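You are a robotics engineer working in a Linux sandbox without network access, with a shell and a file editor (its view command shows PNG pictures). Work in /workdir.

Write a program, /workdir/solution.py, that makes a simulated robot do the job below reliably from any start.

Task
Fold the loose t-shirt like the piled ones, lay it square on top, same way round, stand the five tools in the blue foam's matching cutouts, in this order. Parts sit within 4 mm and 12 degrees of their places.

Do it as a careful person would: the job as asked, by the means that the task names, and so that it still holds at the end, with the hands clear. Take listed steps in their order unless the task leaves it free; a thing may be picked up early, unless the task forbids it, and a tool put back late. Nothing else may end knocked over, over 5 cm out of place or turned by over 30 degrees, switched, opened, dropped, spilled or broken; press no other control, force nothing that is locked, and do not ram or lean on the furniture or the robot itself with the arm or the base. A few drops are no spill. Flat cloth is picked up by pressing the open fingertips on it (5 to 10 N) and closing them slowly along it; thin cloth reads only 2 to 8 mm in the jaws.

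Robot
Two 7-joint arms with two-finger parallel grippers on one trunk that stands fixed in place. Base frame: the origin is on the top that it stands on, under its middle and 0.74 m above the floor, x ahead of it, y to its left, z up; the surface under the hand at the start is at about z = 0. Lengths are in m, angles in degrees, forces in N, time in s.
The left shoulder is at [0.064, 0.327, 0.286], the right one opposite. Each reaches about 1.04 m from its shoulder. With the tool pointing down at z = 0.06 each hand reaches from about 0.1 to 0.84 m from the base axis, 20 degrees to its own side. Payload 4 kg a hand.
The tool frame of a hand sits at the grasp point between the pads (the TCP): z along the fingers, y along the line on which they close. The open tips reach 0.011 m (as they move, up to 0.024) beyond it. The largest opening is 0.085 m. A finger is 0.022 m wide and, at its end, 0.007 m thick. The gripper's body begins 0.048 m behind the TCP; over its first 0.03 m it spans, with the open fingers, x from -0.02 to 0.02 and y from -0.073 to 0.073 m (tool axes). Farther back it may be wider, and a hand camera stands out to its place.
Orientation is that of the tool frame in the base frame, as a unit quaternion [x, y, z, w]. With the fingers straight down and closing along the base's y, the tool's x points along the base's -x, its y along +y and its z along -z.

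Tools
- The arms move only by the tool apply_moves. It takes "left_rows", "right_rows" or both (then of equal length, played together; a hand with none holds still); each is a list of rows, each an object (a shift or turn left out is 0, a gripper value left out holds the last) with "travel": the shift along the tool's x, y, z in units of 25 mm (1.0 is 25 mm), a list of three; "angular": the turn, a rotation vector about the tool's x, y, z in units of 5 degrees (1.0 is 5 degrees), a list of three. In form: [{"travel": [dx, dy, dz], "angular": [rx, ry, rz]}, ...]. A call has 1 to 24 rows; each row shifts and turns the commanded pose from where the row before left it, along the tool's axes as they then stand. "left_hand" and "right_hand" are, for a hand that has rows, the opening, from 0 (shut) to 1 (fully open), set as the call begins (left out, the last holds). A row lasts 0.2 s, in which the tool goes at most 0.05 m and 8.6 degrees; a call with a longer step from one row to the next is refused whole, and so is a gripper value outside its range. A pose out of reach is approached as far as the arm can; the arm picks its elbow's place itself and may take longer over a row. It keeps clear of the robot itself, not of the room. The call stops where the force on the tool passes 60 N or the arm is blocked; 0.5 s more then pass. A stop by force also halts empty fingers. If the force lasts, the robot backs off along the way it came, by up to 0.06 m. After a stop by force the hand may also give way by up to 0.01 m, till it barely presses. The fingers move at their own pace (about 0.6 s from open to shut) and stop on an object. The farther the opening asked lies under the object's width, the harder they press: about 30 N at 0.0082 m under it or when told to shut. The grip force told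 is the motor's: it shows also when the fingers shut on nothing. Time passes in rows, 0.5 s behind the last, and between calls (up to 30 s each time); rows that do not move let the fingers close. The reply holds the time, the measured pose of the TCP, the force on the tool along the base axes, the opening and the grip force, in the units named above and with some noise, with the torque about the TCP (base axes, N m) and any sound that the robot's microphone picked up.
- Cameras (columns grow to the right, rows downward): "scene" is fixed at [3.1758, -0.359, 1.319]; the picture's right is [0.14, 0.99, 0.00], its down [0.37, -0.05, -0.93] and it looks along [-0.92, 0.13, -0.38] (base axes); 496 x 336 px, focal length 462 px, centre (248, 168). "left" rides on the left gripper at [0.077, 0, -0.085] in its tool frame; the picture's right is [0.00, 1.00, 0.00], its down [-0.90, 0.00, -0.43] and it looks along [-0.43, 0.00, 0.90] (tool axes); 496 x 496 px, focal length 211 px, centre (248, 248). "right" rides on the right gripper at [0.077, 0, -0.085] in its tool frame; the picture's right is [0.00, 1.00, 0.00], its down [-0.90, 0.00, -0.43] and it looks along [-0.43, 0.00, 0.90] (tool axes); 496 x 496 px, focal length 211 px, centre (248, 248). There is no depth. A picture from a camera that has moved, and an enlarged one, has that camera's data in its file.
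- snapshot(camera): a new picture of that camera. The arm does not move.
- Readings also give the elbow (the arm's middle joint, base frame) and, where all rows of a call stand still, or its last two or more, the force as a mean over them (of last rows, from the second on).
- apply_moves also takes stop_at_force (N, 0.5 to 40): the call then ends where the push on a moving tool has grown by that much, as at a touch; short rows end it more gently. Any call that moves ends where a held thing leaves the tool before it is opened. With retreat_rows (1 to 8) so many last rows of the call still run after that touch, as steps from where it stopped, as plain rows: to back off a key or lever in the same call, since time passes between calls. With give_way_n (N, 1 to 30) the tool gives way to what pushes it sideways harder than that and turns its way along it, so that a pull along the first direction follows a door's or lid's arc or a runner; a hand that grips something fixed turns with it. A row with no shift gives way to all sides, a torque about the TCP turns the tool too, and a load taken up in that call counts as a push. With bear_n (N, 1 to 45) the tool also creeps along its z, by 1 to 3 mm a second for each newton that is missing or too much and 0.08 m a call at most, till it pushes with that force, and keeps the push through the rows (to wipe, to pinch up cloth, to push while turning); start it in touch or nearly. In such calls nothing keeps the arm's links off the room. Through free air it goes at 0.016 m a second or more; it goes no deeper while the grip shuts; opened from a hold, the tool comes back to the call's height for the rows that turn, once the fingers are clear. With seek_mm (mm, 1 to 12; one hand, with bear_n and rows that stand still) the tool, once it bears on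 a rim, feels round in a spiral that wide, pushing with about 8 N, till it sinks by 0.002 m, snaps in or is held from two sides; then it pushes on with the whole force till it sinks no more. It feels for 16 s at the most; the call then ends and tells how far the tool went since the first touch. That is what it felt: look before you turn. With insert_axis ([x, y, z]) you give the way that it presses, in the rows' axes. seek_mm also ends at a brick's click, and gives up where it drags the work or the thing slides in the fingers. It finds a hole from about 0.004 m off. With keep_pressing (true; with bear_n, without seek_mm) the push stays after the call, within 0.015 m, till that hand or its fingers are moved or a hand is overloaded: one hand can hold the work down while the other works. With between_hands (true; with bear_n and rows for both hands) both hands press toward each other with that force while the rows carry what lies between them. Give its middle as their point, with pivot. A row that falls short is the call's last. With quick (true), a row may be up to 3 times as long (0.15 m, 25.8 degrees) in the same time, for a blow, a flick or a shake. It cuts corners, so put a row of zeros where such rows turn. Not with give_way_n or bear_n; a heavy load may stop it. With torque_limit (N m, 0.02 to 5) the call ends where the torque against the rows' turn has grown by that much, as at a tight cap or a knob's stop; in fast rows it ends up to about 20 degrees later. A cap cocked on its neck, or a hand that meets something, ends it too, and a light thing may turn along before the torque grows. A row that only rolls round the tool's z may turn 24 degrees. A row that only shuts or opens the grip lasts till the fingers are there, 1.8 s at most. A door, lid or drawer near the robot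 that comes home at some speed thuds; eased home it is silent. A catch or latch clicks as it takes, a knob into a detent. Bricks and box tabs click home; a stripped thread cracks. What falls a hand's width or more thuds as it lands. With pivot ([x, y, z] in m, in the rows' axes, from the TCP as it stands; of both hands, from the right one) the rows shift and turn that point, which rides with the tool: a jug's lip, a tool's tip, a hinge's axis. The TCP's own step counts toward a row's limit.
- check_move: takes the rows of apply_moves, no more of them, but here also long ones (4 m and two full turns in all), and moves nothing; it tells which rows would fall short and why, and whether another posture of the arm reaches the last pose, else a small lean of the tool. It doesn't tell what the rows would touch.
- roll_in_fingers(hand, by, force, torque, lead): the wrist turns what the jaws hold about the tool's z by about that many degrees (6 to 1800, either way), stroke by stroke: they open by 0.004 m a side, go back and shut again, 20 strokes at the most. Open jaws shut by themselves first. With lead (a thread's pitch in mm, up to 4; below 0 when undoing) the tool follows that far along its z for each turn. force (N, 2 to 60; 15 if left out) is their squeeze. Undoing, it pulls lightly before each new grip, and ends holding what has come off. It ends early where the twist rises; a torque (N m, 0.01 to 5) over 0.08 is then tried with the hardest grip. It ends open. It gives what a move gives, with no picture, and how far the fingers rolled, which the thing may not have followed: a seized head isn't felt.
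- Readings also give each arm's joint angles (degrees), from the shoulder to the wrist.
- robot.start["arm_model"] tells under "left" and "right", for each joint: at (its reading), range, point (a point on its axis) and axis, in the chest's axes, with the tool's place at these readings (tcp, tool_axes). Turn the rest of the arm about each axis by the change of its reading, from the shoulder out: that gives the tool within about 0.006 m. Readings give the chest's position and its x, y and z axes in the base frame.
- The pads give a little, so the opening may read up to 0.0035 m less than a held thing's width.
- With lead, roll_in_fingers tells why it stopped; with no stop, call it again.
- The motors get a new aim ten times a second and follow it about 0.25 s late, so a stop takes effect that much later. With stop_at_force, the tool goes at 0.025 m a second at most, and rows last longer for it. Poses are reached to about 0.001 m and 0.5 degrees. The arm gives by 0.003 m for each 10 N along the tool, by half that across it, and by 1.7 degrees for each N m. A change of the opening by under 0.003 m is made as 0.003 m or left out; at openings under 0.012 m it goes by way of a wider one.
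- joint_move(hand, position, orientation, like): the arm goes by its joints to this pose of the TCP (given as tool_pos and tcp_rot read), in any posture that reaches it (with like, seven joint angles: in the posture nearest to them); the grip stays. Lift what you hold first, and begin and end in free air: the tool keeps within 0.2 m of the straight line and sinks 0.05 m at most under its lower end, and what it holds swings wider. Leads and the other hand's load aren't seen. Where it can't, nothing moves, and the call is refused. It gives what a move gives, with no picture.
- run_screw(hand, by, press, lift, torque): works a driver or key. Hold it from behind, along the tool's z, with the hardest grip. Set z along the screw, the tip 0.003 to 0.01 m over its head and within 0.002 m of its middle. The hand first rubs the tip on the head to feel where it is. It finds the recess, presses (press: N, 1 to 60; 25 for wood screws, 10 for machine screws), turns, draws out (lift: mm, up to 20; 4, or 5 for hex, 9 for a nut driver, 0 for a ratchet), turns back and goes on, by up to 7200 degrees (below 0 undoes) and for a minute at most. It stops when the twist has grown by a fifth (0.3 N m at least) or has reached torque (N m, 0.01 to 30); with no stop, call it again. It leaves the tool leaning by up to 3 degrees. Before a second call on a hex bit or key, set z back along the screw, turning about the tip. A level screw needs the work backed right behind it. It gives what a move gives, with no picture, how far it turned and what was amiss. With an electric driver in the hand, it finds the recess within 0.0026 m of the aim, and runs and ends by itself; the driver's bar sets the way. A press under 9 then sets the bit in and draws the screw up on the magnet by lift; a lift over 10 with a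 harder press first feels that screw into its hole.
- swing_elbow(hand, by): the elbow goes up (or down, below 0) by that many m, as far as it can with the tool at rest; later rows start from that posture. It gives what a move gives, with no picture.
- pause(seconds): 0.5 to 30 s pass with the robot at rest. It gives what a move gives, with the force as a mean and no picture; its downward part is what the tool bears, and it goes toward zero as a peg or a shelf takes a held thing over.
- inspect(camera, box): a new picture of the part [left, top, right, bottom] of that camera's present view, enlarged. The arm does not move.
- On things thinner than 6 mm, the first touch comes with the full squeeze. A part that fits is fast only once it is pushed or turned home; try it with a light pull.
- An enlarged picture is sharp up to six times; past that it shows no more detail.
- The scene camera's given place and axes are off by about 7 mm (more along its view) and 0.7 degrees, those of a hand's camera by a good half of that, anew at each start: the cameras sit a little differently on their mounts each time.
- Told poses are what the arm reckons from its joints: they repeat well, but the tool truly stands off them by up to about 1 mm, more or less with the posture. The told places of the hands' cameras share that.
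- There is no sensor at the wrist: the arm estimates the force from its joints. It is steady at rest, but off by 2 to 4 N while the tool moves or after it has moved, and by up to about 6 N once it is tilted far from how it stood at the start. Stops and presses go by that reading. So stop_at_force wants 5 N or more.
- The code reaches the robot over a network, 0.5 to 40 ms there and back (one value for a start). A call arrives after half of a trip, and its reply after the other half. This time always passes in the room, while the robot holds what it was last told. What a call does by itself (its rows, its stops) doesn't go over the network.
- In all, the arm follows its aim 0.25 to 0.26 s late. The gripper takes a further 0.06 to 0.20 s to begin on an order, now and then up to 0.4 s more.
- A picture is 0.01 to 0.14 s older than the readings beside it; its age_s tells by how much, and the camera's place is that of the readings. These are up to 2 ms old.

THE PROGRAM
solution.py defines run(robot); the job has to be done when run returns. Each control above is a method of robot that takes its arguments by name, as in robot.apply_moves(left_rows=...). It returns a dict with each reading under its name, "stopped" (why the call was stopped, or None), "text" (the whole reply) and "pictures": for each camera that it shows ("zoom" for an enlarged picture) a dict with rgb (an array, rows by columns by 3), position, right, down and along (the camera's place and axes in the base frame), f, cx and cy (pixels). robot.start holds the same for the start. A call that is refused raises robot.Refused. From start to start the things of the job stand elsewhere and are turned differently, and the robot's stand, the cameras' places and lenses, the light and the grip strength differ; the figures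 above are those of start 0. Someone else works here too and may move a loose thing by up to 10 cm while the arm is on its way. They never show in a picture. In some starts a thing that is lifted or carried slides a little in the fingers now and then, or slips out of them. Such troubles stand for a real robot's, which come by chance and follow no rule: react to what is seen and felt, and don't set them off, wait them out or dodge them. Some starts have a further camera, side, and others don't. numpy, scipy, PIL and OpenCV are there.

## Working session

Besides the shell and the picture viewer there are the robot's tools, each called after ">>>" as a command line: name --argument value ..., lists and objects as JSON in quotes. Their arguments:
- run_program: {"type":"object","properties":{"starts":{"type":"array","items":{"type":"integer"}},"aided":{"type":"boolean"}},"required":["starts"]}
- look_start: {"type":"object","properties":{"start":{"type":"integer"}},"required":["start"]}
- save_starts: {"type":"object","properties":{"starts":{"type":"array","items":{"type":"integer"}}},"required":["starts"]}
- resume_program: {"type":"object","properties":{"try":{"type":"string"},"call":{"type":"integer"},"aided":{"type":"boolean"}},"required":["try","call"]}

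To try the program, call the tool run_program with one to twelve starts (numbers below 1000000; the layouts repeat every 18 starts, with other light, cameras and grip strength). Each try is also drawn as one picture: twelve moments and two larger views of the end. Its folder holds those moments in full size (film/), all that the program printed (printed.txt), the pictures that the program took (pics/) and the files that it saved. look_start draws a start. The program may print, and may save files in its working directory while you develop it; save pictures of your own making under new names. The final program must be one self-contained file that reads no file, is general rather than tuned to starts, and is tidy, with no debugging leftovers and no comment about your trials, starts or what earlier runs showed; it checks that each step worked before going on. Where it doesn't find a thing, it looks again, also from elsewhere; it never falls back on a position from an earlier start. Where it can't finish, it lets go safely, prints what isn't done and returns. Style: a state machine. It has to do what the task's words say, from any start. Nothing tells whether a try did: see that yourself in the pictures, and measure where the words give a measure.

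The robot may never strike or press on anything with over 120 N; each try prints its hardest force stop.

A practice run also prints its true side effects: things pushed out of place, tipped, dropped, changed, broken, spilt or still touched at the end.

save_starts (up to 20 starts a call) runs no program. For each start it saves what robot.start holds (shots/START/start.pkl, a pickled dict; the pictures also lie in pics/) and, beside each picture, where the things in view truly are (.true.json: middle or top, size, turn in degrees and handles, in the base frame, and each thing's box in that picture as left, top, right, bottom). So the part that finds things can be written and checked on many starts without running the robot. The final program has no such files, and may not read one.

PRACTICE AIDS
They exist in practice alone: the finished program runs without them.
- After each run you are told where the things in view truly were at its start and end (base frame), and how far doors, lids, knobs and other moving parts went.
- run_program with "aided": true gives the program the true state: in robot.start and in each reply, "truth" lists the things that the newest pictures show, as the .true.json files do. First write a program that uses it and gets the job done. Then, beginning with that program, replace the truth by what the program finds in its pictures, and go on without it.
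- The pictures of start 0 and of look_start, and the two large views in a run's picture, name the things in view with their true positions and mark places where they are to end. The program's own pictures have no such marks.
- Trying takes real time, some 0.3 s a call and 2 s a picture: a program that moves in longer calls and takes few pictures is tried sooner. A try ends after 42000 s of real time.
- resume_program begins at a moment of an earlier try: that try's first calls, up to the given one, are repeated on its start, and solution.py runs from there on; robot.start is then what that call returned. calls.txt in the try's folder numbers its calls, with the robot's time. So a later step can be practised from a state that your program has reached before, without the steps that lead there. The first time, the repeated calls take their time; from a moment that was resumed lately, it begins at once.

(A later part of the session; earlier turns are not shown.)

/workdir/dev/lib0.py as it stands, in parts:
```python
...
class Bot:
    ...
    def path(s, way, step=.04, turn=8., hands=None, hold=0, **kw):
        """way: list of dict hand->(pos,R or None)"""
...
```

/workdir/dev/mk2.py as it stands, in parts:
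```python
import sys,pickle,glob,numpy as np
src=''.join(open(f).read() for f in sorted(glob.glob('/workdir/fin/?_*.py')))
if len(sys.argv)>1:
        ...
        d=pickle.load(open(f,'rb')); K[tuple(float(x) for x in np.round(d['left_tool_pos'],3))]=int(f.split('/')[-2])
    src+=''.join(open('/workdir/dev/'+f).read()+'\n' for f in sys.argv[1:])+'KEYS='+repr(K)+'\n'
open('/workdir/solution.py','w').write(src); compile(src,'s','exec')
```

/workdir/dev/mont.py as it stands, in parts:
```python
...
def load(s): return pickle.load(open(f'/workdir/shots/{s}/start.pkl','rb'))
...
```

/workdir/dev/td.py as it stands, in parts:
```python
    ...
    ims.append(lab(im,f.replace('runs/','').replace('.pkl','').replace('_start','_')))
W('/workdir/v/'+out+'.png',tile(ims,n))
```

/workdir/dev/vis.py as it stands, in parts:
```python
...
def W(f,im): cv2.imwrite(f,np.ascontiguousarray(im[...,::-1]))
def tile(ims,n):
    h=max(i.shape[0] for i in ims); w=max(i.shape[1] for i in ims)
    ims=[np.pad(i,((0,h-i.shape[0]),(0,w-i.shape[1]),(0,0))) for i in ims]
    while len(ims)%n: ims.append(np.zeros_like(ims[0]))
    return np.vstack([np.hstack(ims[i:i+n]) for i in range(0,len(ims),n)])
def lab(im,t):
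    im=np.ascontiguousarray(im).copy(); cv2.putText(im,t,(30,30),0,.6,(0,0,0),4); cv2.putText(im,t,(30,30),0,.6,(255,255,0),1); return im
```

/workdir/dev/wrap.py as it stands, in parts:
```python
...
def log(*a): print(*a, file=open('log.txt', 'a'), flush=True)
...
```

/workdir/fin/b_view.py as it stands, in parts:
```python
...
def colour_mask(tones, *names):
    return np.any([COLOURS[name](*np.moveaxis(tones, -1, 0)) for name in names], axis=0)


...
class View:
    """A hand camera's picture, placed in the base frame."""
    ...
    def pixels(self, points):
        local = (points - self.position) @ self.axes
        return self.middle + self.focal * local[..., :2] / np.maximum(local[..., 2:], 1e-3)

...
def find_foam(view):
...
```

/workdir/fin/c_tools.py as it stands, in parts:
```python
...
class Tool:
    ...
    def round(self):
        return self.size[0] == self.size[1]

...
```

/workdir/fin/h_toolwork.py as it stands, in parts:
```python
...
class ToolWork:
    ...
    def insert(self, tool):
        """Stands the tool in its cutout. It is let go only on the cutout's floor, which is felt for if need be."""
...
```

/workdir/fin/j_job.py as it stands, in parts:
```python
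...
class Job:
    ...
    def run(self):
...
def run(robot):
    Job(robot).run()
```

```bash
cd /workdir; cat > /tmp/L.py <<'E'
import sys,json,cv2,numpy as np,glob,importlib.util,types
sys.path.insert(0,'/workdir/dev')
from vis import W,tile,lab
S=types.ModuleType('S'); sys.modules['S']=S
exec(compile(''.join(open(f).read() for f in sorted(glob.glob('/workdir/fin/?_*.py'))),'fin','exec'),S.__dict__)
np.set_printoptions(precision=4,suppress=True,linewidth=200)
def J(p): return json.load(open(p+'.json'))
def V(p,mount=None,tint=None):
    j=J(p); cam={k:np.array(v) for k,v in j['cam'].items()}; cam['rgb']=cv2.imread(p+'.png')[...,::-1]
    v=S.View(cam,np.array(j['pos']),np.array(j['rot']),j['gap'],np.array(j['mount'] if mount is None else mount),np.array(j['tint'] if tint is None else tint)); v.truth=j['truth']; v.name=p.split('runs/')[-1].replace('_start','_'); v.state=j['state']
    return v
def P(run,n): return glob.glob(f'/workdir/runs/{run.replace("_","_start")}/v{n:03d}?.png')[0][:-4]
def show(ims,n,out='a'): W('/workdir/v/'+out+'.png',tile(ims,n))
def u8(a): return np.clip(a,0,255).astype(np.uint8).copy()
E
cat > /tmp/t.py <<'E'
from L import *
ims=[]
for n in (35,38,42,45):
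    v=V(P('014_1',n)); f=S.find_foam(v)
    print(n,v.focal,f.outline,{k:(round(c.length,4),round(c.width,4)) for k,c in f.cutouts.items()})
    ims.append(lab(u8(v.rgb),v.name))
show(ims,2)
E
cd /tmp; python3 t.py; cd /workdir; grep -n "penlight" runs/014_start3/log.txt | grep -v foam | cut -c1-200 | head; sed -n 20,56p runs/014_start3/log.txt | cut -c1-170
```

```text
35 444.5 Patch(centre=array([ 0.3125, -0.1047,  0.    ]), yaw=np.float64(-90.0), length=np.float64(0.1956), width=np.float64(0.1484), corner=0.0) {'tape': (np.float64(0.0656), np.float64(0.0548)), 'level': (np.float64(0.0964), np.float64(0.022)), 'jar': (np.float64(0.0457), np.float64(0.0456)), 'penlight': (np.float64(0.0345), np.float64(0.0343))}
38 567.7 Patch(centre=array([ 0.3094, -0.1028,  0.    ]), yaw=np.float64(-90.0), length=np.float64(0.19400000000000003), width=np.float64(0.14680000000000004), corner=0.0) {'tape': (np.float64(0.0648), np.float64(0.0544)), 'level': (np.float64(0.0952), np.float64(0.0216)), 'jar': (np.float64(0.0452), np.float64(0.0452)), 'padlock': (np.float64(0.042), np.float64(0.0256)), 'penlight': (np.float64(0.0342), np.float64(0.0342))}
42 446.4 Patch(centre=array([ 0.3085, -0.1043,  0.    ]), yaw=np.float64(-90.0), length=np.float64(0.19560000000000005), width=np.float64(0.14800000000000008), corner=0.0) {'level': (np.float64(0.0964), np.float64(0.022)), 'jar': (np.float64(0.0459), np.float64(0.0457)), 'padlock': (np.float64(0.0424), np.float64(0.0264)), 'penlight': (np.float64(0.0347), np.float64(0.0344))}
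45 411.3 Patch(centre=array([ 0.3107, -0.1017,  0.    ]), yaw=np.float64(-90.0), length=np.float64(0.19640000000000002), width=np.float64(0.14880000000000002), corner=0.0) {'tape': (np.float64(0.066), np.float64(0.0552)), 'jar': (np.float64(0.0458), np.float64(0.0458)), 'padlock': (np.float64(0.0428), np.float64(0.0264)), 'penlight': (np.float64(0.0347), np.float64(0.0345))}
139:SETBACK park_tools the penlight is not in view
156:SETBACK park_tools the penlight is not in view
164:   spot penlight v236 (array([0.5556, 0.5589, 0.036 ]), 'q', np.float64(0.58), 'stands') ('err', array([ 2.6, -1.1,  0. ]), np.float64(4.2), 'tilt', 0)
166:   spot penlight v239 (array([0.5539, 0.5613, 0.036 ]), 'q', np.float64(0.51), 'stands') ('err', array([0.9, 1.3, 0. ]), np.float64(-4.6), 'tilt', 0)
177:   spot penlight v250 None ('err', None, None, 'tilt', 0)
179:   spot penlight v253 (array([0.5566, 0.873 , 0.036 ]), 'q', np.float64(0.58), 'stands') ('err', array([1.6, 3. , 0. ]), np.float64(-37.4), 'tilt', 0)
181:   spot penlight v256 None ('err', None, None, 'tilt', 0)
193:SETBACK park_tools the penlight is not in view
200:   spot penlight v296 (array([0.5565, 0.8723, 0.036 ]), 'q', np.float64(0.47), 'stands') ('err', array([1.5, 2.3, 0. ]), np.float64(-42.8), 'tilt', 0)
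202:   spot penlight v299 None ('err', None, None, 'tilt', 0)
   foam [ 0.3081 -0.102   0.    ] -90.0 {'tape': array([ 0.2765, -0.0576]), 'level': array([ 0.3529, -0.0672]), 'jar': array([ 0.2746, -0.1569]), 'padlock': array([ 0.352
[33] apply t=50.5 real=124  | r [ 0.273  -0.0641  0.1493] f-47 g85.1 F[0.0, 0.0, -1.7] gf0.1 q[  37   16  -18  117    6   49 -105] 
[36] apply t=53.5 real=131  | r [ 0.3079 -0.102   0.2206] f42 g85.1 F[-1.3, -0.6, -1.8] gf0.1 q[ 16  10 -31 110   6  62  -7] 
[39] joint t=59.7 real=146  | r [ 0.3418 -0.1392  0.1501] f132 g85.1 F[-1.0, -1.2, -1.7] gf0.1 q[ 32  15  -2 117   0  48  98] 
[40] apply t=60.4 real=148  | r [ 0.3418 -0.1391  0.1502] f132 g85.1 F[-1.1, -1.4, -1.7] gf0.0 q[ 32  14  -2 117   0  48  98] 
[43] apply t=63.4 real=156  | r [ 0.2566 -0.1492  0.13  ] f43 g85.1 F[0.8, -0.8, -1.8] gf0.1 q[ 52   8  12 131  -3  41   4] 
   mount right [ 0.0023  0.0002 -0.0021 -0.0538  0.324  -0.0663]
STATE survey call 45
[46] apply t=65.4 real=162  | r [ 0.2709 -0.1356  0.2   ] f43 g85.1 F[0.3, -0.2, -1.2] gf0.0 q[ 53   3  11 120   0  57   1] 
   foam [ 0.3107 -0.1047  0.    ] -89.7 {'tape': array([ 0.2786, -0.0599]), 'level': array([ 0.3556, -0.0695]), 'jar': array([ 0.277 , -0.1599]), 'padlock': array([ 0.355
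[50] apply t=68.4 real=171  | r [ 0.4196 -0.2392  0.2495] f0 g85.1 F[-1.3, 0.7, -1.1] gf0.0 q[ 38  11  29 101  -6  69  -7] 
   spot level v052 (array([ 0.4918, -0.2508,  0.017 ]), 'q', np.float64(0.84), 'stands') ('err', array([0.8, 0.2, 0. ]), np.float64(-0.5), 'tilt', 0)
   spot tape v052 (array([ 0.4412, -0.1375,  0.017 ]), 'q', np.float64(0.75), 'stands') ('err', array([0.2, 1.5, 0. ]), np.float64(1.1), 'tilt', 0)
[53] apply t=71.3 real=179  | r [ 0.4226 -0.0012  0.2489] f-0 g85.1 F[-2.0, -1.3, -1.8] gf0.1 q[ 56  27  22  79 -10  76 -34] 
   spot jar v055 (array([ 0.5055, -0.003 ,  0.0285]), 'q', np.float64(0.94), 'stands') ('err', array([ 0.5, -0. , -0.5]), np.float64(-53.7), 'tilt', 0)
[56] apply t=74.6 real=187  | r [ 0.3806 -0.4193  0.2792] f-0 g85.1 F[-0.9, 0.2, -1.1] gf0.0 q[ 19   4  38 104  -3  73  20] 
[57] apply t=75.7 real=190  | l [0.4302 0.5597 0.2498] f-0 g85.1 F[1.7, 0.2, 0.6] gf0.1 q[-34  19  -2  89   1  72  32] 
[60] apply t=77.8 real=196  | l [0.4287 0.8    0.2501] f-0 g85.1 F[2.0, -0.5, -0.1] gf0.0 q[-52  42   0  50   0  88  52] 
   spot padlock v062 (array([0.5276, 0.7515, 0.038 ]), 'q', np.float64(0.55), 'stands') ('err', array([1.6, 1.5, 0. ]), np.float64(0.5), 'tilt', 0)
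[63] joint t=82.0 real=206  | l [0.4195 0.2801 0.2505] f-0 g85.1 F[2.9, 0.2, 0.1] gf0.0 q[  6  10  -2 102   0  68  -8] 
[64] apply t=82.7 real=208  | l [0.4198 0.2802 0.2493] f0 g85.1 F[3.5, 0.2, 0.4] gf0.0 q[  6  10  -2 102   0  68  -8] 
[67] apply t=84.6 real=214  | l [0.4198 0.56   0.2808] f20 g85.1 F[1.6, -0.7, -0.4] gf0.0 q[-21  17  17  87  -5  77  18] 
[68] joint t=90.7 real=227  | r [ 0.1705 -0.      0.25  ] f0 g85.1 F[0.7, -1.4, -1.9] gf0.1 q[ 70   8  -1 104   0  68 -71] 
[69] apply t=91.4 real=229  | r [0.1694 0.0004 0.2502] f-0 g85.1 F[0.7, -0.5, -1.6] gf0.0 q[ 70   8  -1 104   0  68 -72] 
[72] joint t=96.6 real=242  | r [ 0.3801 -0.4207  0.2799] f0 g85.1 F[-0.7, 0.1, -2.0] gf0.2 q[-11   4   5 103   0  73  17] 
[73] apply t=97.3 real=244  | r [ 0.3806 -0.419   0.2798] f0 g85.1 F[-0.4, 0.3, -2.2] gf0.1 q[-11   4   5 103   0  73  16] 
[74] apply t=100.0 real=250  | l [0.1311 0.63   0.2503] f0 g85.1 F[1.8, -1.8, -0.2] gf0.1 q[-46   2  32 111  -1  67  78] 
[77] joint t=103.5 real=259  | l [0.13   0.8601 0.25  ] f0 g85.1 F[1.0, 1.1, 0.8] gf0.1 q[-82  32   1  68   0  80  83] 
[78] apply t=104.2 real=261  | l [0.1301 0.86   0.25  ] f0 g85.1 F[0.8, 1.1, 1.0] gf0.0 q[-82  32   1  68   0  80  83] 
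[81] apply t=106.6 real=268  | l [0.2483 0.7299 0.3399] f-0 g85.1 F[1.6, 1.1, 1.3] gf0.1 q[-66  18  -2  75   1  87  65] 
   pile v082 [0.2537 0.7253 0.    ] 7.1 0.372 0.286 [([0.252, 0.723, 0.029], 97.0), ([0.248, 0.724, 0.009], 94.0)]
[83] apply t=109.1 real=275  | l [0.4412 0.4294 0.2994] f0 g85.1 F[0.9, -0.7, -0.3] gf0.0 q[-30  13 -20  89   5  78  10] 
[84] joint t=113.0 real=284  | r [0.4399 0.0899 0.2996] f0 g85.1 F[0.3, -0.5, -0.6] gf0.0 q[ 47  37  -1  51   1  92 -48] 
[85] apply t=113.8 real=286  | r [0.4402 0.0904 0.3005] f-0 g85.1 F[1.5, -0.2, -1.1] gf0.1 q[ 47  37  -1  51   1  92 -48] 
   SHIRT v087 {'centre': [0.305, 0.265, 0.014], 'corners': [[0.186, 0.528, 0.009], [0.188, 0.047, 0.006], [0.539, 0.089, 0.022], [0.519, 0.462, 0.002]], 'top_z': 0.057, '
STATE park_tools call 87
[88] apply t=116.4 real=293  | l [0.4215 0.5581 0.2802] f20 g85.1 F[1.6, 0.1, 1.4] gf0.1 q[-40  17 -11  87   3  76  10] 
```

```bash
cd /tmp; cat > t.py <<'E'
from L import *
ims=[]
for r,n in (('014_1',35),('014_1',42),('014_1',45),('014_3',59),('014_3',239),('014_3',250)):
    v=V(P(r,n)); ims.append(lab(u8(v.rgb),v.name)); print(v.rgb.shape,J(P(r,n))['tint'])
show(ims,3)
E
python3 t.py
```

```text
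(496, 496, 3) [0.129113107919693, -0.20011688768863678, 196.537109375]
(496, 496, 3) [0.129113107919693, -0.20011688768863678, 196.537109375]
(496, 496, 3) [0.129113107919693, -0.20011688768863678, 196.537109375]
(496, 496, 3) [0.21441154181957245, -0.3209061324596405, 190.125]
(496, 496, 3) [0.21441154181957245, -0.3209061324596405, 190.125]
(496, 496, 3) [0.21441154181957245, -0.3209061324596405, 190.125]
```

View /workdir/v/a.png

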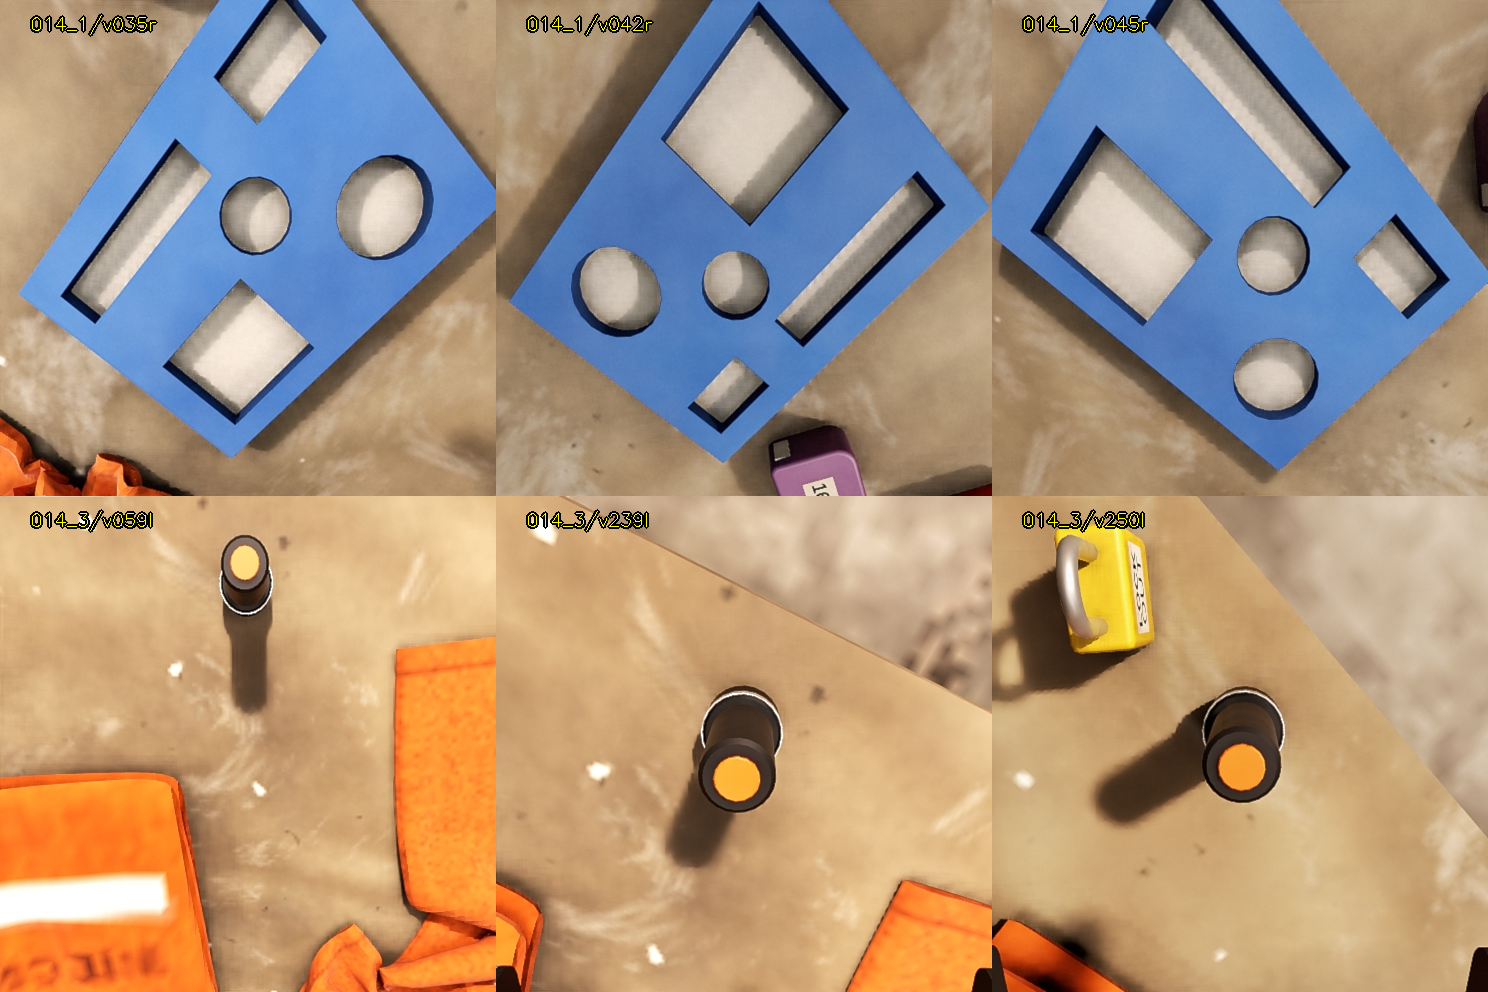

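```bash
cd /tmp; cat > t.py <<'E'
from L import *
import re
ims=[]
for r in ('014_0','014_2','014_3'):
    L=open(f'/workdir/runs/{r.replace("_","_start")}/log.txt').read()
    ns=[int(x) for x in re.findall(r'spot penlight v(\d+)',L)]
    print(r,ns)
    for n in ns[:3]+ns[-1:]:
        v=V(P(r,n)); t=[t for t in v.truth if 'penl' in t['name']]
        if not t: continue
        c=v.pixels(np.array(t[0]['centre'])).astype(int); k=int(.06*v.focal/v.position[2])
        s=np.s_[max(c[1]-k,0):c[1]+k,max(c[0]-k,0):c[0]+k]
        T=v.tones[s]; rs=lambda a: cv2.resize(u8(a),(250,250),interpolation=cv2.INTER_NEAREST)
        m=S.colour_mask(T,'black')
        ims+= [lab(rs(v.rgb[s]),v.name),rs(np.dstack([T[...,2]*500]*3)),rs(np.dstack([128+T[...,0]*400,128+0*T[...,0],128+T[...,1]*400])),rs(np.dstack([m*255]*3))]
show(ims,8)
E
python3 t.py
```

```text
014_0 [59, 128, 140, 264, 273, 289]
014_2 [59, 132, 143, 262, 271, 290, 293, 296, 348, 351, 354, 357, 360, 389, 417, 445, 448, 451]
014_3 [236, 239, 250, 253, 256, 296, 299, 330, 333, 395, 398, 799, 802]
```

View /workdir/v/a.png

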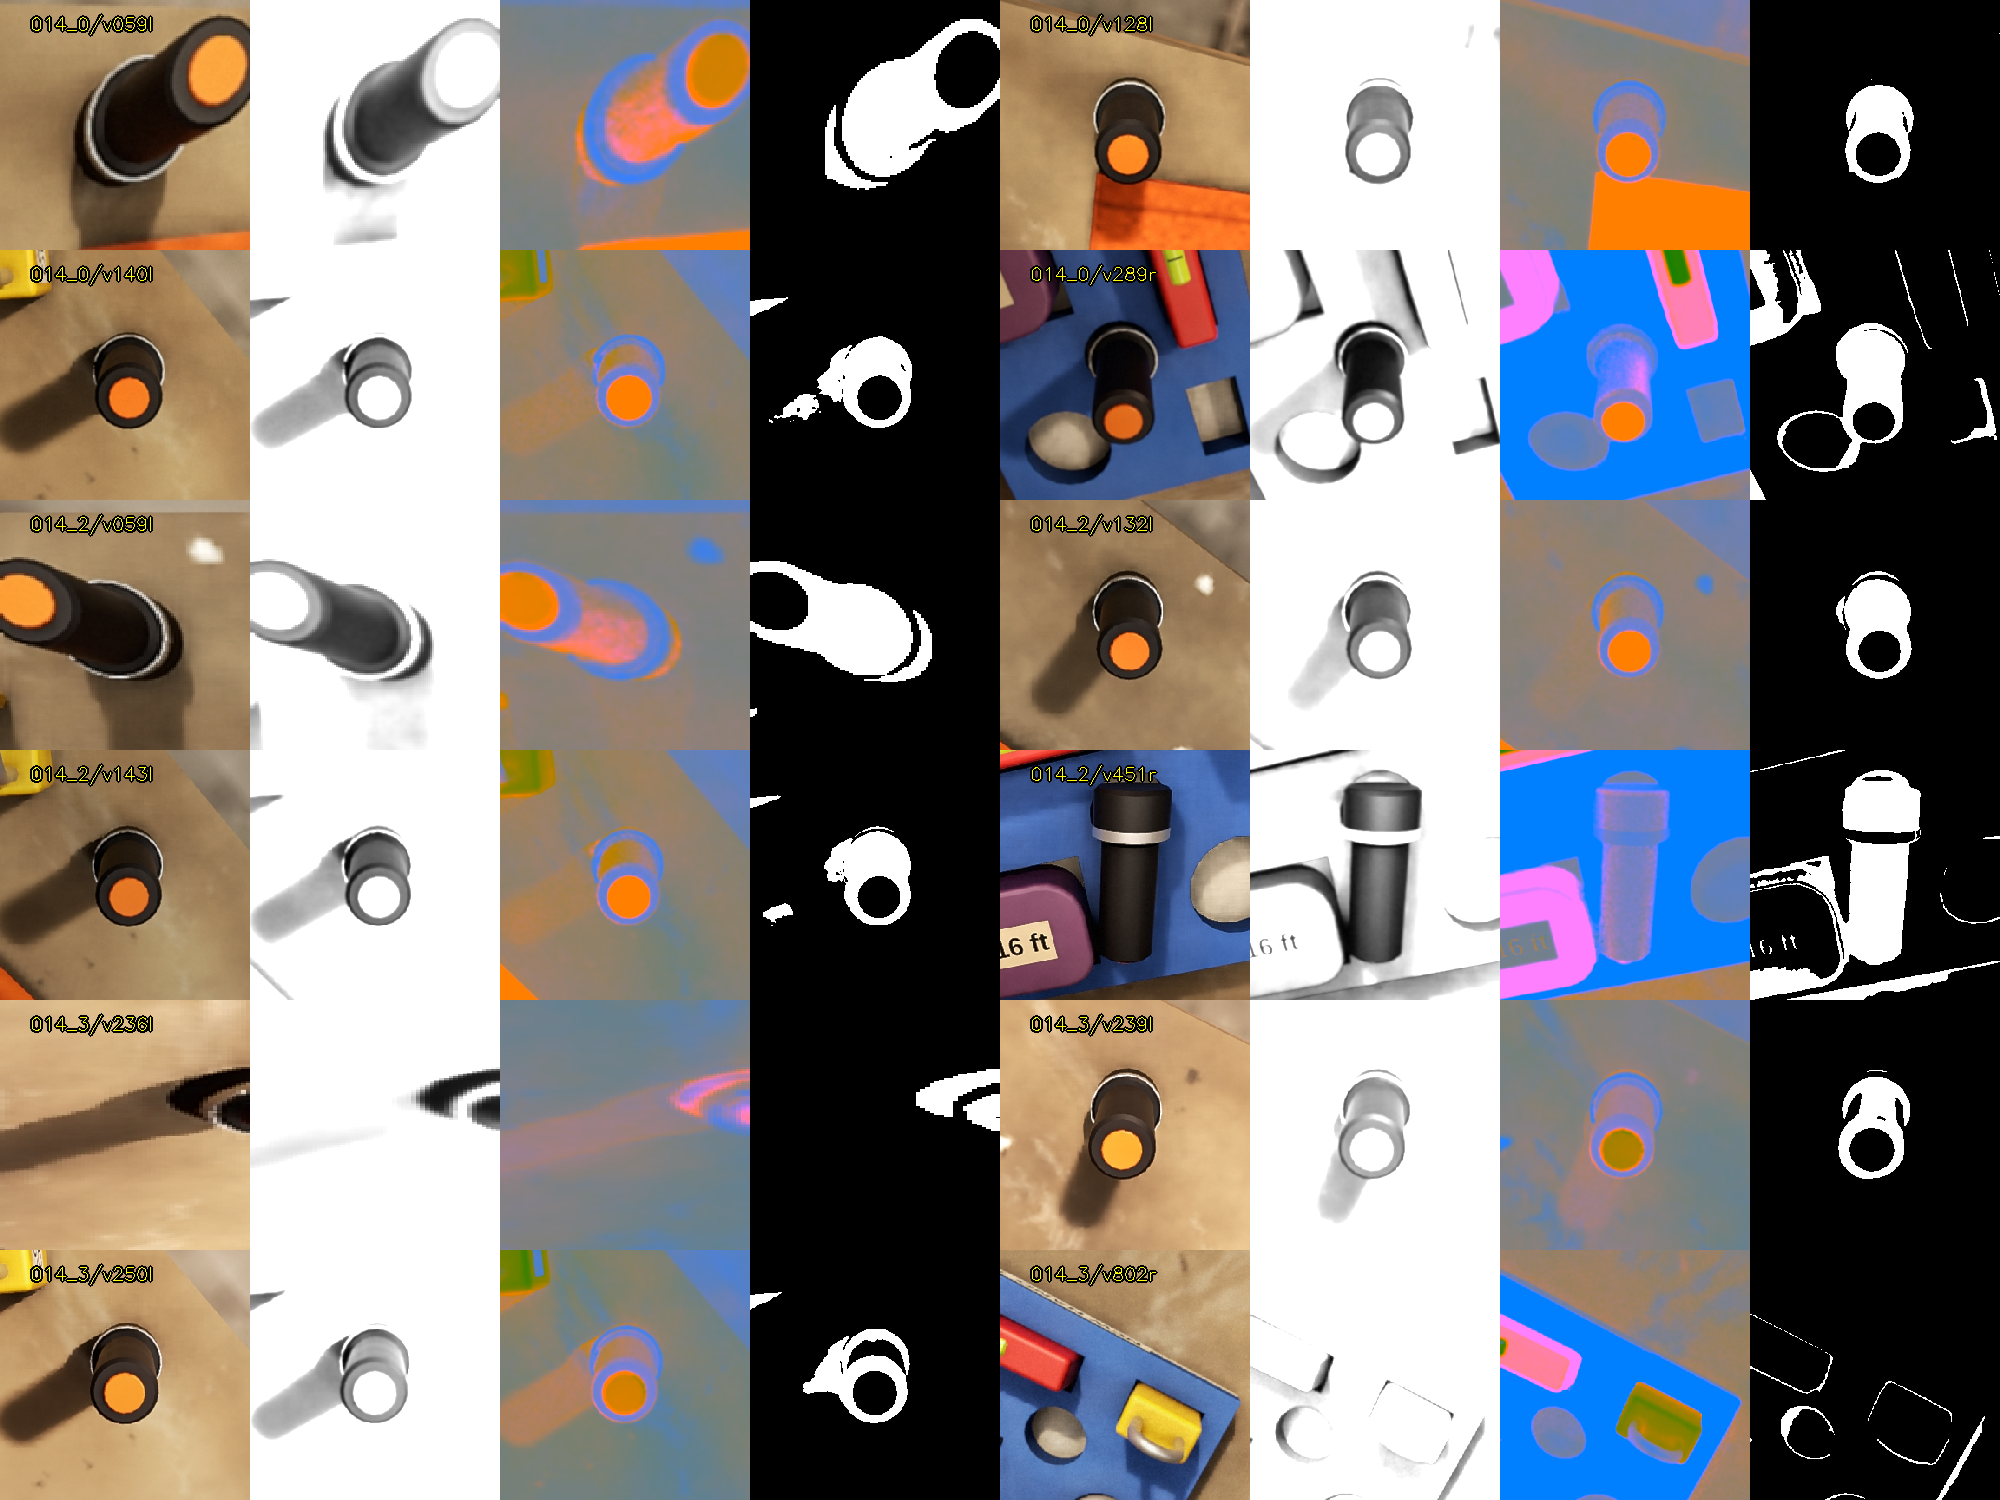

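```bash
cd /workdir; grep -n "spot penlight\|SETBACK\|thud\|touch" runs/014_start3/log.txt | cut -c1-190 | sed -n 1,40p; echo; awk '/STATE stand_tools/{c++} c>=1' runs/014_start2/log.txt | grep -v "^   foam" | cut -c1-200 | sed -n 45,100p
```

```text
65:   touch 0.0001
78:   touch -0.0001
88:SETBACK park_tools the jar is not in the fingers
104:   touch 0.0013
118:   touch 0.0004
139:SETBACK park_tools the penlight is not in view
156:SETBACK park_tools the penlight is not in view
164:   spot penlight v236 (array([0.5556, 0.5589, 0.036 ]), 'q', np.float64(0.58), 'stands') ('err', array([ 2.6, -1.1,  0. ]), np.float64(4.2), 'tilt', 0)
166:   spot penlight v239 (array([0.5539, 0.5613, 0.036 ]), 'q', np.float64(0.51), 'stands') ('err', array([0.9, 1.3, 0. ]), np.float64(-4.6), 'tilt', 0)
173:   touch 0.0007
177:   spot penlight v250 None ('err', None, None, 'tilt', 0)
179:   spot penlight v253 (array([0.5566, 0.873 , 0.036 ]), 'q', np.float64(0.58), 'stands') ('err', array([1.6, 3. , 0. ]), np.float64(-37.4), 'tilt', 0)
181:   spot penlight v256 None ('err', None, None, 'tilt', 0)
193:SETBACK park_tools the penlight is not in view
200:   spot penlight v296 (array([0.5565, 0.8723, 0.036 ]), 'q', np.float64(0.47), 'stands') ('err', array([1.5, 2.3, 0. ]), np.float64(-42.8), 'tilt', 0)
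202:   spot penlight v299 None ('err', None, None, 'tilt', 0)
212:SETBACK park_tools the penlight is not in view
220:   spot penlight v330 (array([0.5565, 0.8724, 0.036 ]), 'q', np.float64(0.49), 'stands') ('err', array([1.5, 2.4, 0. ]), np.float64(-49.9), 'tilt', 0)
222:   spot penlight v333 None ('err', None, None, 'tilt', 0)
232:SETBACK park_tools the penlight is not in view
249:SETBACK park_tools the penlight is not in view
257:   spot penlight v395 (array([0.5571, 0.872 , 0.036 ]), 'q', np.float64(0.44), 'stands') ('err', array([2.1, 2. , 0. ]), np.float64(-40.1), 'tilt', 0)
259:   spot penlight v398 None ('err', None, None, 'tilt', 0)
269:SETBACK park_tools the penlight is not in view
284:   touch 0.0081
301:   touch 0.0074
319:   touch 0.0078
338:SETBACK stand_tools the penlight is not in view
352:   TEXT ['heard: thud']
357:   touch 0.0076
378:SETBACK stand_tools the penlight is not in view
394:SETBACK stand_tools the penlight is not in view
410:SETBACK stand_tools the penlight is not in view
426:SETBACK stand_tools the penlight is not in view
442:SETBACK stand_tools the penlight is not in view
458:SETBACK stand_tools the penlight is not in view
474:SETBACK stand_tools the penlight is not in view
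490:SETBACK stand_tools the penlight is not in view
502:   spot penlight v799 (array([ 0.3594, -0.1758,  0.044 ]), 'q', np.float64(0.44), 'stands') ('err', array([-101.6, -800.8,  770. ]), np.float64(57.0), 'tilt', 94)
504:   spot penlight v802 None ('err', None, None, 'tilt', 94)

[246] apply t=329.3 real=808  | r [ 0.303  -0.36    0.1399] f-7 g85.3 F[0.1, 0.0, -1.6] gf0.1 q[ 32   4  42 134  -4  43   7] 
   spot jar v248 (array([ 0.3231, -0.3611,  0.0285]), 'q', np.float64(0.89), 'stands') ('err', array([ 0.1, -1.1, -0.5]), np.float64(-10.5), 'tilt', 0)
[249] apply t=331.0 real=813  | r [ 0.3227 -0.3608  0.0696] f-7 g58.3 F[2.0, 0.8, 0.3] gf0.1 q[ 21  20  34 137 -23  28  26] 
[250] apply t=334.1 real=818 {'stop_at_force': 8} | r [ 0.3233 -0.3602  0.029 ] f-7 g58.3 F[1.2, 1.6, -1.2] gf0.0 q[ 11  26  24 140 -36  19  38] 
[251] apply t=335.9 real=822  | r [ 0.3234 -0.3606  0.0291] f-7 g43.2 F[0.4, 1.5, -1.6] gf36.6 q[ 11  26  24 140 -36  19  38] 
[252] apply t=341.4 real=835  | r [0.2596 0.0262 0.1076] f51 g43.2 F[2.8, 0.8, -0.6] gf36.9 q[ 76  27  22 110 -14  46   4] 
[253] apply t=344.3 real=842  | r [ 0.1092 -0.1356  0.0884] f76 g43.2 F[2.1, 3.4, 0.1] gf36.4 q[ 72   8  -4 145   2  27  -1] 
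   TEXT ['right hand out of reach, approached as far as the arm can: row 11 (row 11: joint 4 at its end (1 is at the shoulder); short by 0.008 m and 1.0 degrees)']
SETBACK stand_tools a hand fell short of its way
[254] apply t=348.5 real=852  | r [ 0.3656 -0.0726  0.0447] f40 g43.2 F[1.1, 1.0, -1.5] gf37.1 q[ 44  33   6 114  -5  34   6] 
[255] apply t=349.2 real=854  | r [ 0.3667 -0.0729  0.0469] f40 g43.2 F[0.8, -1.2, -1.0] gf36.8 q[ 44  32   6 114  -5  34   6] 
[256] apply t=351.2 real=858 {'stop_at_force': 6} | r [ 0.3659 -0.0733  0.0293] f40 g43.2 F[2.6, 1.7, 0.3] gf36.7 q[ 44  34   5 115  -6  31   5] stopped in row 7 (right hand): the force on the tool ch
   touch 0.0013
[257] apply t=352.3 real=861  | r [ 0.3664 -0.073   0.0292] f40 g57.6 F[1.7, 1.1, -1.4] gf0.0 q[ 44  34   5 115  -6  31   5] 
[258] apply t=353.8 real=863  | r [ 0.3657 -0.0738  0.1501] f40 g57.6 F[2.2, 2.1, -1.6] gf0.0 q[ 45  21   7 108  -3  52   3] 
STATE stand_tools call 258
[259] apply t=356.7 real=868  | r [ 0.3808 -0.4192  0.279 ] f0 g85.3 F[3.2, 3.5, 0.0] gf0.1 q[ 11   4  29 104  -2  73  19] 
[260] apply t=358.8 real=871  | l [0.5406 0.8563 0.14  ] f47 g85.0 F[0.2, 2.4, 0.4] gf0.1 q[-45  61   9  33  -8  81   3] 
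   spot penlight v262 (array([0.5546, 0.8704, 0.036 ]), 'q', np.float64(0.74), 'stands') ('err', array([0.6, 0.4, 0. ]), np.float64(-52.7), 'tilt', 0)
[263] joint t=365.7 real=884  | l [ 0.109  -0.0614  0.2002] f-83 g85.0 F[0.4, 1.9, 0.0] gf0.1 q[ 80  17  -4 103   2  60  -2] 
[264] apply t=367.2 real=886  | l [ 0.1087 -0.0637  0.2   ] f-83 g85.0 F[-0.8, 0.8, -0.4] gf0.1 q[ 79  17  -4 102   1  60  -1] 
[268] joint t=374.3 real=900  | l [0.541  0.8558 0.1502] f48 g85.0 F[0.1, 2.1, 0.6] gf0.0 q[-48  60   1  32  -1  82   0] 
[269] apply t=375.0 real=902  | l [0.5406 0.8549 0.1399] f48 g85.0 F[0.8, 1.4, 0.9] gf0.2 q[-47  60   1  34  -1  80   0] 
   spot penlight v271 (array([0.5545, 0.8704, 0.036 ]), 'q', np.float64(0.72), 'stands') ('err', array([0.5, 0.4, 0. ]), np.float64(-73.0), 'tilt', 0)
[272] apply t=376.7 real=906  | l [0.5558 0.8719 0.0846] f47 g44.6 F[0.5, 1.9, -0.7] gf0.1 q[-48  66   1  31  -1  76   1] 
[273] apply t=379.2 real=910 {'stop_at_force': 8} | l [0.5551 0.8711 0.0393] f48 g44.6 F[-1.0, 1.1, 0.0] gf0.1 q[-47  68   1  34  -1  71   0] 
[274] apply t=380.8 real=914  | l [0.555  0.871  0.0394] f48 g24.1 F[-0.9, 1.1, 0.2] gf36.5 q[-47  68   1  34  -1  71   0] 
[275] apply t=386.5 real=928  | l [0.5227 0.5061 0.1036] f31 g24.1 F[0.3, 1.0, -1.1] gf36.8 q[-22  32  -2  99   3  42 -13] 
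[276] apply t=392.0 real=941  | l [0.4809 0.0131 0.0845] f11 g24.1 F[0.5, 2.0, -0.2] gf36.7 q[ 36  38  -6  91  11  47 -59] 
[277] apply t=397.3 real=956  | l [ 0.1892 -0.1346  0.0994] f-10 g23.0 F[-0.4, 2.5, -0.3] gf37.0 q[ 73  34  -9  97  15  48 -80] 
[278] apply t=398.4 real=959  | l [ 0.1253 -0.1232  0.0984] f-12 g23.0 F[0.2, 2.4, -0.7] gf37.0 q[ 80  32  -9 102  15  46 -86] 
[279] apply t=399.2 real=961  | l [ 0.1229 -0.1276  0.0927] f-12 g23.8 F[-5.9, 5.2, 24.2] gf36.7 q[ 81  33  -9 101  16  46 -87] 
[280] apply t=400.3 real=964 {'stop_at_force': 6} | l [ 0.1226 -0.1278  0.0914] f-12 g24.1 F[-0.8, 3.1, 0.2] gf37.2 q[ 80  33  -9 102  16  45 -87] stopped in row 1 (left hand): the force on the tool c
   touch 0.0524
[281] apply t=401.0 real=966  | l [ 0.1227 -0.1268  0.089 ] f-12 g24.1 F[-5.9, 3.1, 17.1] gf36.7 q[ 80  33  -9 102  15  45 -86] 
[282] apply t=401.9 real=968  | l [ 0.1294 -0.1218  0.0695] f-12 g23.8 F[-0.4, 2.3, -0.1] gf36.9 q[ 80  35  -8 104  16  42 -86] 
[283] apply t=403.8 real=973 {'stop_at_force': 6} | l [ 0.1281 -0.124   0.0691] f-12 g23.8 F[-0.2, 2.5, 0.3] gf36.7 q[ 81  35  -8 103  16  42 -87] stopped in row 6 (left hand): the force on the tool c
   touch 0.03
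[284] apply t=404.9 real=976  | l [ 0.1281 -0.124   0.0691] f-12 g38.5 F[-0.2, 2.5, 1.0] gf0.1 q[ 81  35  -8 103  16  42 -87] 
[285] apply t=406.8 real=979  | l [ 0.1233 -0.1229  0.1495] f-12 g38.5 F[0.1, 1.4, -1.0] gf0.0 q[ 73  29 -13  96   7  56 -76] 
[286] joint t=412.2 real=988  | l [0.4206 0.5607 0.2799] f20 g38.5 F[0.3, 1.3, 0.0] gf0.1 q[-31  17   2  87  -1  76  13] 
[287] apply t=414.1 real=991  | l [0.4195 0.5592 0.2801] f20 g85.3 F[-0.2, 2.2, 0.1] gf0.1 q[-31  17   2  87   0  76  13] 
[288] apply t=417.4 real=997  | r [ 0.1346 -0.1024  0.1404] f72 g85.3 F[1.2, 0.7, -0.5] gf0.0 q[ 51   4 -22 134   2  42  -2] 
   spot penlight v290 None ('err', None, None, 'tilt', 90)
[291] apply t=419.5 real=1002  | r [ 0.1339 -0.1007  0.2498] f72 g85.3 F[2.5, 0.3, -2.1] gf0.1 q[ 49  -6 -20 119  -2  68   4] 
   spot penlight v293 (array([ 0.1368, -0.1215,  0.0375]), 'q', np.float64(0.72), array([-1.,  0.,  0.])) ('err', array([-0.2,  1.5,  3.5]), np.float64(-89.4), 'tilt', 90)
[294] apply t=422.7 real=1010  | r [ 0.1239 -0.0999  0.1399] f-6 g85.3 F[3.3, 1.8, 0.3] gf0.1 q[ 49   5 -27 133   4  43 -85] 
   spot penlight v296 (array([ 0.1381, -0.123 ,  0.0375]), 'q', np.float64(0.43), array([-1.,  0.,  0.])) ('err', array([ 1.1, -0. ,  3.5]), np.float64(89.6), 'tilt', 90)
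SETBACK stand_tools the penlight does not stand in its cutout
STATE stand_tools call 296
[297] apply t=426.1 real=1018  | r [ 0.3816 -0.4202  0.2797] f0 g85.3 F[2.2, 1.2, -2.6] gf0.0 q[ 13   4  31 103  -3  73  20] 
[298] apply t=429.2 real=1023  | l [0.5465 0.9217 0.1395] f51 g85.3 F[-0.3, 2.7, -0.7] gf0.0 q[-48  61   9  33  -9  71   3] 
   spot padlock v300 (array([0.5559, 0.9386, 0.038 ]), 'q', np.float64(0.76), 'stands') ('err', array([ 0.9, -0.4,  0. ]), np.float64(0.6), 'tilt', 0)
[301] joint t=437.2 real=1037  | l [ 0.1093 -0.0618  0.1999] f-83 g85.3 F[-0.6, 2.4, -0.1] gf0.1 q[ 80  17  -3 103   1  60  -1] 
[302] apply t=437.9 real=1039  | l [ 0.1094 -0.0618  0.2   ] f-83 g85.3 F[-0.6, 2.4, 0.0] gf0.0 q[ 80  17  -3 103   1  60  -1] 
[306] joint t=445.0 real=1054  | l [0.5424 0.9236 0.1499] f52 g85.3 F[0.9, 1.6, 0.5] gf0.0 q[-50  61   2  32  -2  73   0] 
```

```bash
cd /workdir; sed -n 338,358p runs/014_start3/log.txt | cut -c1-220; grep -n "^\[2[6-9][0-9]\]\|touch\|spot" runs/014_start0/log.txt | awk -F: '$1>230 && $1<275' | cut -c1-200
```

```text
SETBACK stand_tools the penlight is not in view
STATE stand_tools call 510
[511] apply t=599.9 real=1339  | l [0.543  0.9226 0.1404] f50 g85.1 F[1.6, -1.4, -0.2] gf0.1 q[-52  61  -2  35   2  70   0] 
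   spot padlock v513 (array([0.5561, 0.9409, 0.038 ]), 'q', np.float64(0.79), 'stands') ('err', array([1.1, 1.9, 0. ]), np.float64(-1.2), 'tilt', 0)
[514] joint t=607.2 real=1353  | l [ 0.2859 -0.0614  0.2001] f-60 g85.1 F[1.8, 0.4, 1.5] gf0.1 q[59 24 -1 92  0 64  0] 
[515] apply t=607.9 real=1354  | l [ 0.286  -0.0614  0.1999] f-60 g85.1 F[0.9, 0.2, 0.5] gf0.2 q[60 24 -1 92  1 64 -1] 
   foam [ 0.3113 -0.1058  0.    ] -90.0 {'padlock': array([ 0.3563, -0.1654])} ([0.31, -0.105, 0.011], 90.0)
[519] joint t=614.0 real=1366  | l [0.5424 0.9262 0.1495] f50 g85.1 F[1.9, -1.1, 1.3] gf0.0 q[-51  61   2  32  -2  73   2] 
[520] apply t=614.7 real=1367  | l [0.5438 0.9255 0.1402] f50 g85.1 F[0.4, -0.4, 1.4] gf0.0 q[-50  61   2  33  -2  71   2] 
   spot padlock v522 (array([0.556, 0.941, 0.038]), 'q', np.float64(0.79), 'stands') ('err', array([1., 2., 0.]), np.float64(0.1), 'tilt', 0)
[523] apply t=616.7 real=1372  | l [0.5585 0.9434 0.0896] f51 g35.6 F[1.4, -1.3, 0.9] gf0.0 q[-51  67   2  30  -2  67   1] 
[524] apply t=620.0 real=1378 {'stop_at_force': 8} | l [0.5582 0.9435 0.0225] f51 g35.6 F[0.9, -0.1, 0.9] gf0.0 q[-50  71   2  34  -2  60   1] 
[525] apply t=620.9 real=1380  | l [0.5583 0.9435 0.0225] f51 g22.0 F[1.1, -0.8, 1.0] gf34.5 q[-50  71   2  34  -2  60   0] 
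[526] apply t=626.4 real=1393  | l [0.5059 0.4787 0.1008] f-5 g22.0 F[1.7, -1.3, 0.5] gf35.0 q[-39  28 -20 113   6  26  22] 
   TEXT ['heard: thud']
[527] apply t=631.8 real=1406  | l [ 0.4487 -0.0048  0.0392] f-63 g22.0 F[1.4, 0.0, 0.9] gf35.0 q[ 20  40 -24 108  23  22   6] 
[528] apply t=634.6 real=1412  | l [ 0.3566 -0.1683  0.0697] f-90 g22.0 F[1.7, 0.2, 0.0] gf35.5 q[ 34  46 -33  91  24  37  16] 
[529] apply t=635.3 real=1414  | l [ 0.3565 -0.1683  0.0624] f-90 g22.0 F[1.1, 0.1, 0.1] gf34.5 q[ 34  46 -33  91  25  36  16] 
[530] apply t=638.3 real=1421 {'stop_at_force': 6} | l [ 0.3563 -0.1695  0.0301] f-90 g22.0 F[1.4, 1.1, 1.3] gf34.7 q[ 36  49 -30  93  27  32  15] stopped in row 11 (left hand): the force on the tool changed by as much a
   touch 0.0076
[531] apply t=639.2 real=1422  | l [ 0.3562 -0.1695  0.0299] f-90 g36.1 F[1.6, 0.8, 1.1] gf0.2 q[ 36  49 -30  93  27  32  15] 
233:   touch 0.0002
237:[260] joint t=362.2 real=893  | r [ 0.3801 -0.4205  0.2805] f0 g57.6 F[-1.8, 1.0, -1.0] gf0.1 q[-17   4  -1 103   0  73  16] 
238:[261] apply t=363.4 real=895  | r [ 0.3803 -0.4192  0.2803] f0 g85.3 F[-2.4, 2.3, 0.4] gf0.0 q[-17   4  -1 103   0  73  16] 
239:[262] apply t=366.3 real=901  | l [0.5419 0.8551 0.1405] f47 g85.3 F[0.0, -0.6, -0.5] gf0.0 q[-45  60   9  33  -8  81   3] 
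240:   spot penlight v264 (array([0.5554, 0.8706, 0.036 ]), 'q', np.float64(0.5), 'stands') ('err', array([-0.6, -1.4,  0. ]), np.float64(33.2), 'tilt', 0)
241:[265] joint t=373.1 real=915  | l [ 0.1098 -0.0587  0.2003] f-83 g85.3 F[1.2, 0.3, -1.0] gf0.0 q[ 79  16  -4 103   1  60  -1] 
242:[266] apply t=374.0 real=916  | l [ 0.1098 -0.0589  0.2004] f-83 g85.3 F[1.1, 0.4, -1.2] gf0.0 q[ 79  16  -4 103   1  60  -1] 
244:[270] joint t=381.0 real=932  | l [0.5422 0.8557 0.1511] f47 g85.3 F[0.8, -0.7, -1.6] gf0.1 q[-47  61   1  31  -1  83   1] 
245:[271] apply t=382.5 real=935  | l [0.542  0.8559 0.1387] f48 g85.3 F[0.6, -0.2, -0.4] gf0.1 q[-47  60   1  34  -1  80   0] 
246:   spot penlight v273 (array([0.5555, 0.8709, 0.036 ]), 'q', np.float64(0.5), 'stands') ('err', array([-0.5, -1.1,  0. ]), np.float64(35.7), 'tilt', 0)
247:[274] apply t=383.9 real=939  | l [0.5568 0.872  0.0859] f47 g45.2 F[0.0, -1.1, -0.1] gf0.1 q[-48  67   1  30  -1  77   1] 
248:[275] apply t=386.5 real=944 {'stop_at_force': 8} | l [0.556  0.8715 0.0378] f48 g45.2 F[0.9, -1.0, -0.7] gf0.1 q[-47  68   1  36  -1  70   0] 
249:[276] apply t=387.4 real=946  | l [0.5558 0.8716 0.0379] f48 g23.6 F[0.8, -1.1, -0.7] gf29.8 q[-47  68   1  36  -1  70   0] 
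250:[277] apply t=392.9 real=961  | l [0.5237 0.5079 0.1064] f30 g23.6 F[0.4, 0.8, -1.9] gf29.7 q[-22  32  -2  99   3  43 -12] 
251:[278] apply t=398.4 real=975  | l [0.4821 0.0191 0.0719] f10 g23.6 F[0.7, -0.9, -1.0] gf29.5 q[ 36  39  -5  93  12  45 -58] 
252:[279] apply t=403.7 real=989  | l [ 0.148  -0.1228  0.1007] f-11 g23.6 F[1.5, -0.3, -1.6] gf30.0 q[ 77  32  -9 102  15  46 -84] 
253:[280] apply t=404.6 real=991  | l [ 0.125  -0.1219  0.0989] f-12 g23.6 F[0.9, -1.5, -1.8] gf30.2 q[ 80  32  -9 102  15  46 -86] 
254:[281] apply t=405.3 real=993  | l [ 0.1256 -0.1222  0.0788] f-12 g23.6 F[0.0, -0.3, -0.4] gf29.6 q[ 81  33  -8 104  16  43 -87] 
255:[282] apply t=408.2 real=1001 {'stop_at_force': 6} | l [ 0.1257 -0.1222  0.0457] f-12 g23.6 F[-0.4, 0.0, 1.3] gf29.9 q[ 81  37  -7 105  17  38 -88] stopped in row 11 (left hand): the force on the 
256:   touch 0.0067
257:[283] apply t=409.1 real=1003  | l [ 0.1257 -0.1222  0.0457] f-12 g38.4 F[0.2, -0.3, 0.8] gf0.0 q[ 81  37  -7 105  17  38 -88] 
258:[284] apply t=410.7 real=1007  | l [ 0.1203 -0.1212  0.1506] f-12 g38.4 F[0.3, 0.5, -1.1] gf0.1 q[ 73  28 -13  96   7  56 -77] 
259:[285] joint t=416.1 real=1016  | l [0.4198 0.56   0.2797] f20 g38.4 F[0.2, -1.4, -1.0] gf0.2 q[-33  17   0  87   0  76  13] 
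260:[286] apply t=417.3 real=1018  | l [0.4199 0.5598 0.2796] f20 g85.3 F[0.2, -1.4, -1.0] gf0.0 q[-33  17   0  87   0  76  13] 
261:[287] apply t=420.0 real=1022  | r [ 0.1305 -0.101   0.1404] f73 g85.3 F[-0.6, -0.2, -1.3] gf0.1 q[ 27   8 -50 132   9  43 -10] 
262:   spot penlight v289 (array([ 0.1251, -0.1232,  0.044 ]), 'q', np.float64(0.81), 'stands') ('err', array([-1.9, -0.2,  0. ]), np.float64(-75.3), 'tilt', 0)
263:[290] joint t=423.7 real=1031  | r [ 0.3801 -0.4201  0.2802] f-0 g85.3 F[-3.4, 0.6, 1.1] gf0.0 q[-18   4  -2 103   0  73  16] 
264:[291] apply t=424.4 real=1032  | r [ 0.3801 -0.4199  0.2801] f-0 g85.3 F[-2.3, 1.0, -0.3] gf0.1 q[-18   5  -2 102   1  73  15] 
265:[292] apply t=427.5 real=1037  | l [0.5442 0.9236 0.1426] f50 g85.3 F[0.4, -0.2, -0.9] gf0.2 q[-49  61   9  33  -9  71   4] 
266:   spot padlock v294 (array([0.5556, 0.9392, 0.038 ]), 'q', np.float64(0.77), 'stands') ('err', array([ 0.6, -1.8,  0. ]), np.float64(-0.9), 'tilt', 0)
267:[295] joint t=438.7 real=1057  | l [ 0.1098 -0.0605  0.2002] f-83 g85.3 F[0.6, -0.8, -0.5] gf0.0 q[ 80  17  -3 103   1  60   0] 
268:[296] apply t=439.4 real=1059  | l [ 0.1101 -0.0594  0.2004] f-83 g85.3 F[0.4, -1.1, -1.0] gf0.0 q[ 80  17  -3 103   1  60  -1] 
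272:   spot padlock v303 (array([0.5556, 0.9393, 0.038 ]), 'q', np.float64(0.77), 'stands') ('err', array([ 0.6, -1.7,  0. ]), np.float64(-0.8), 'tilt', 0)
```

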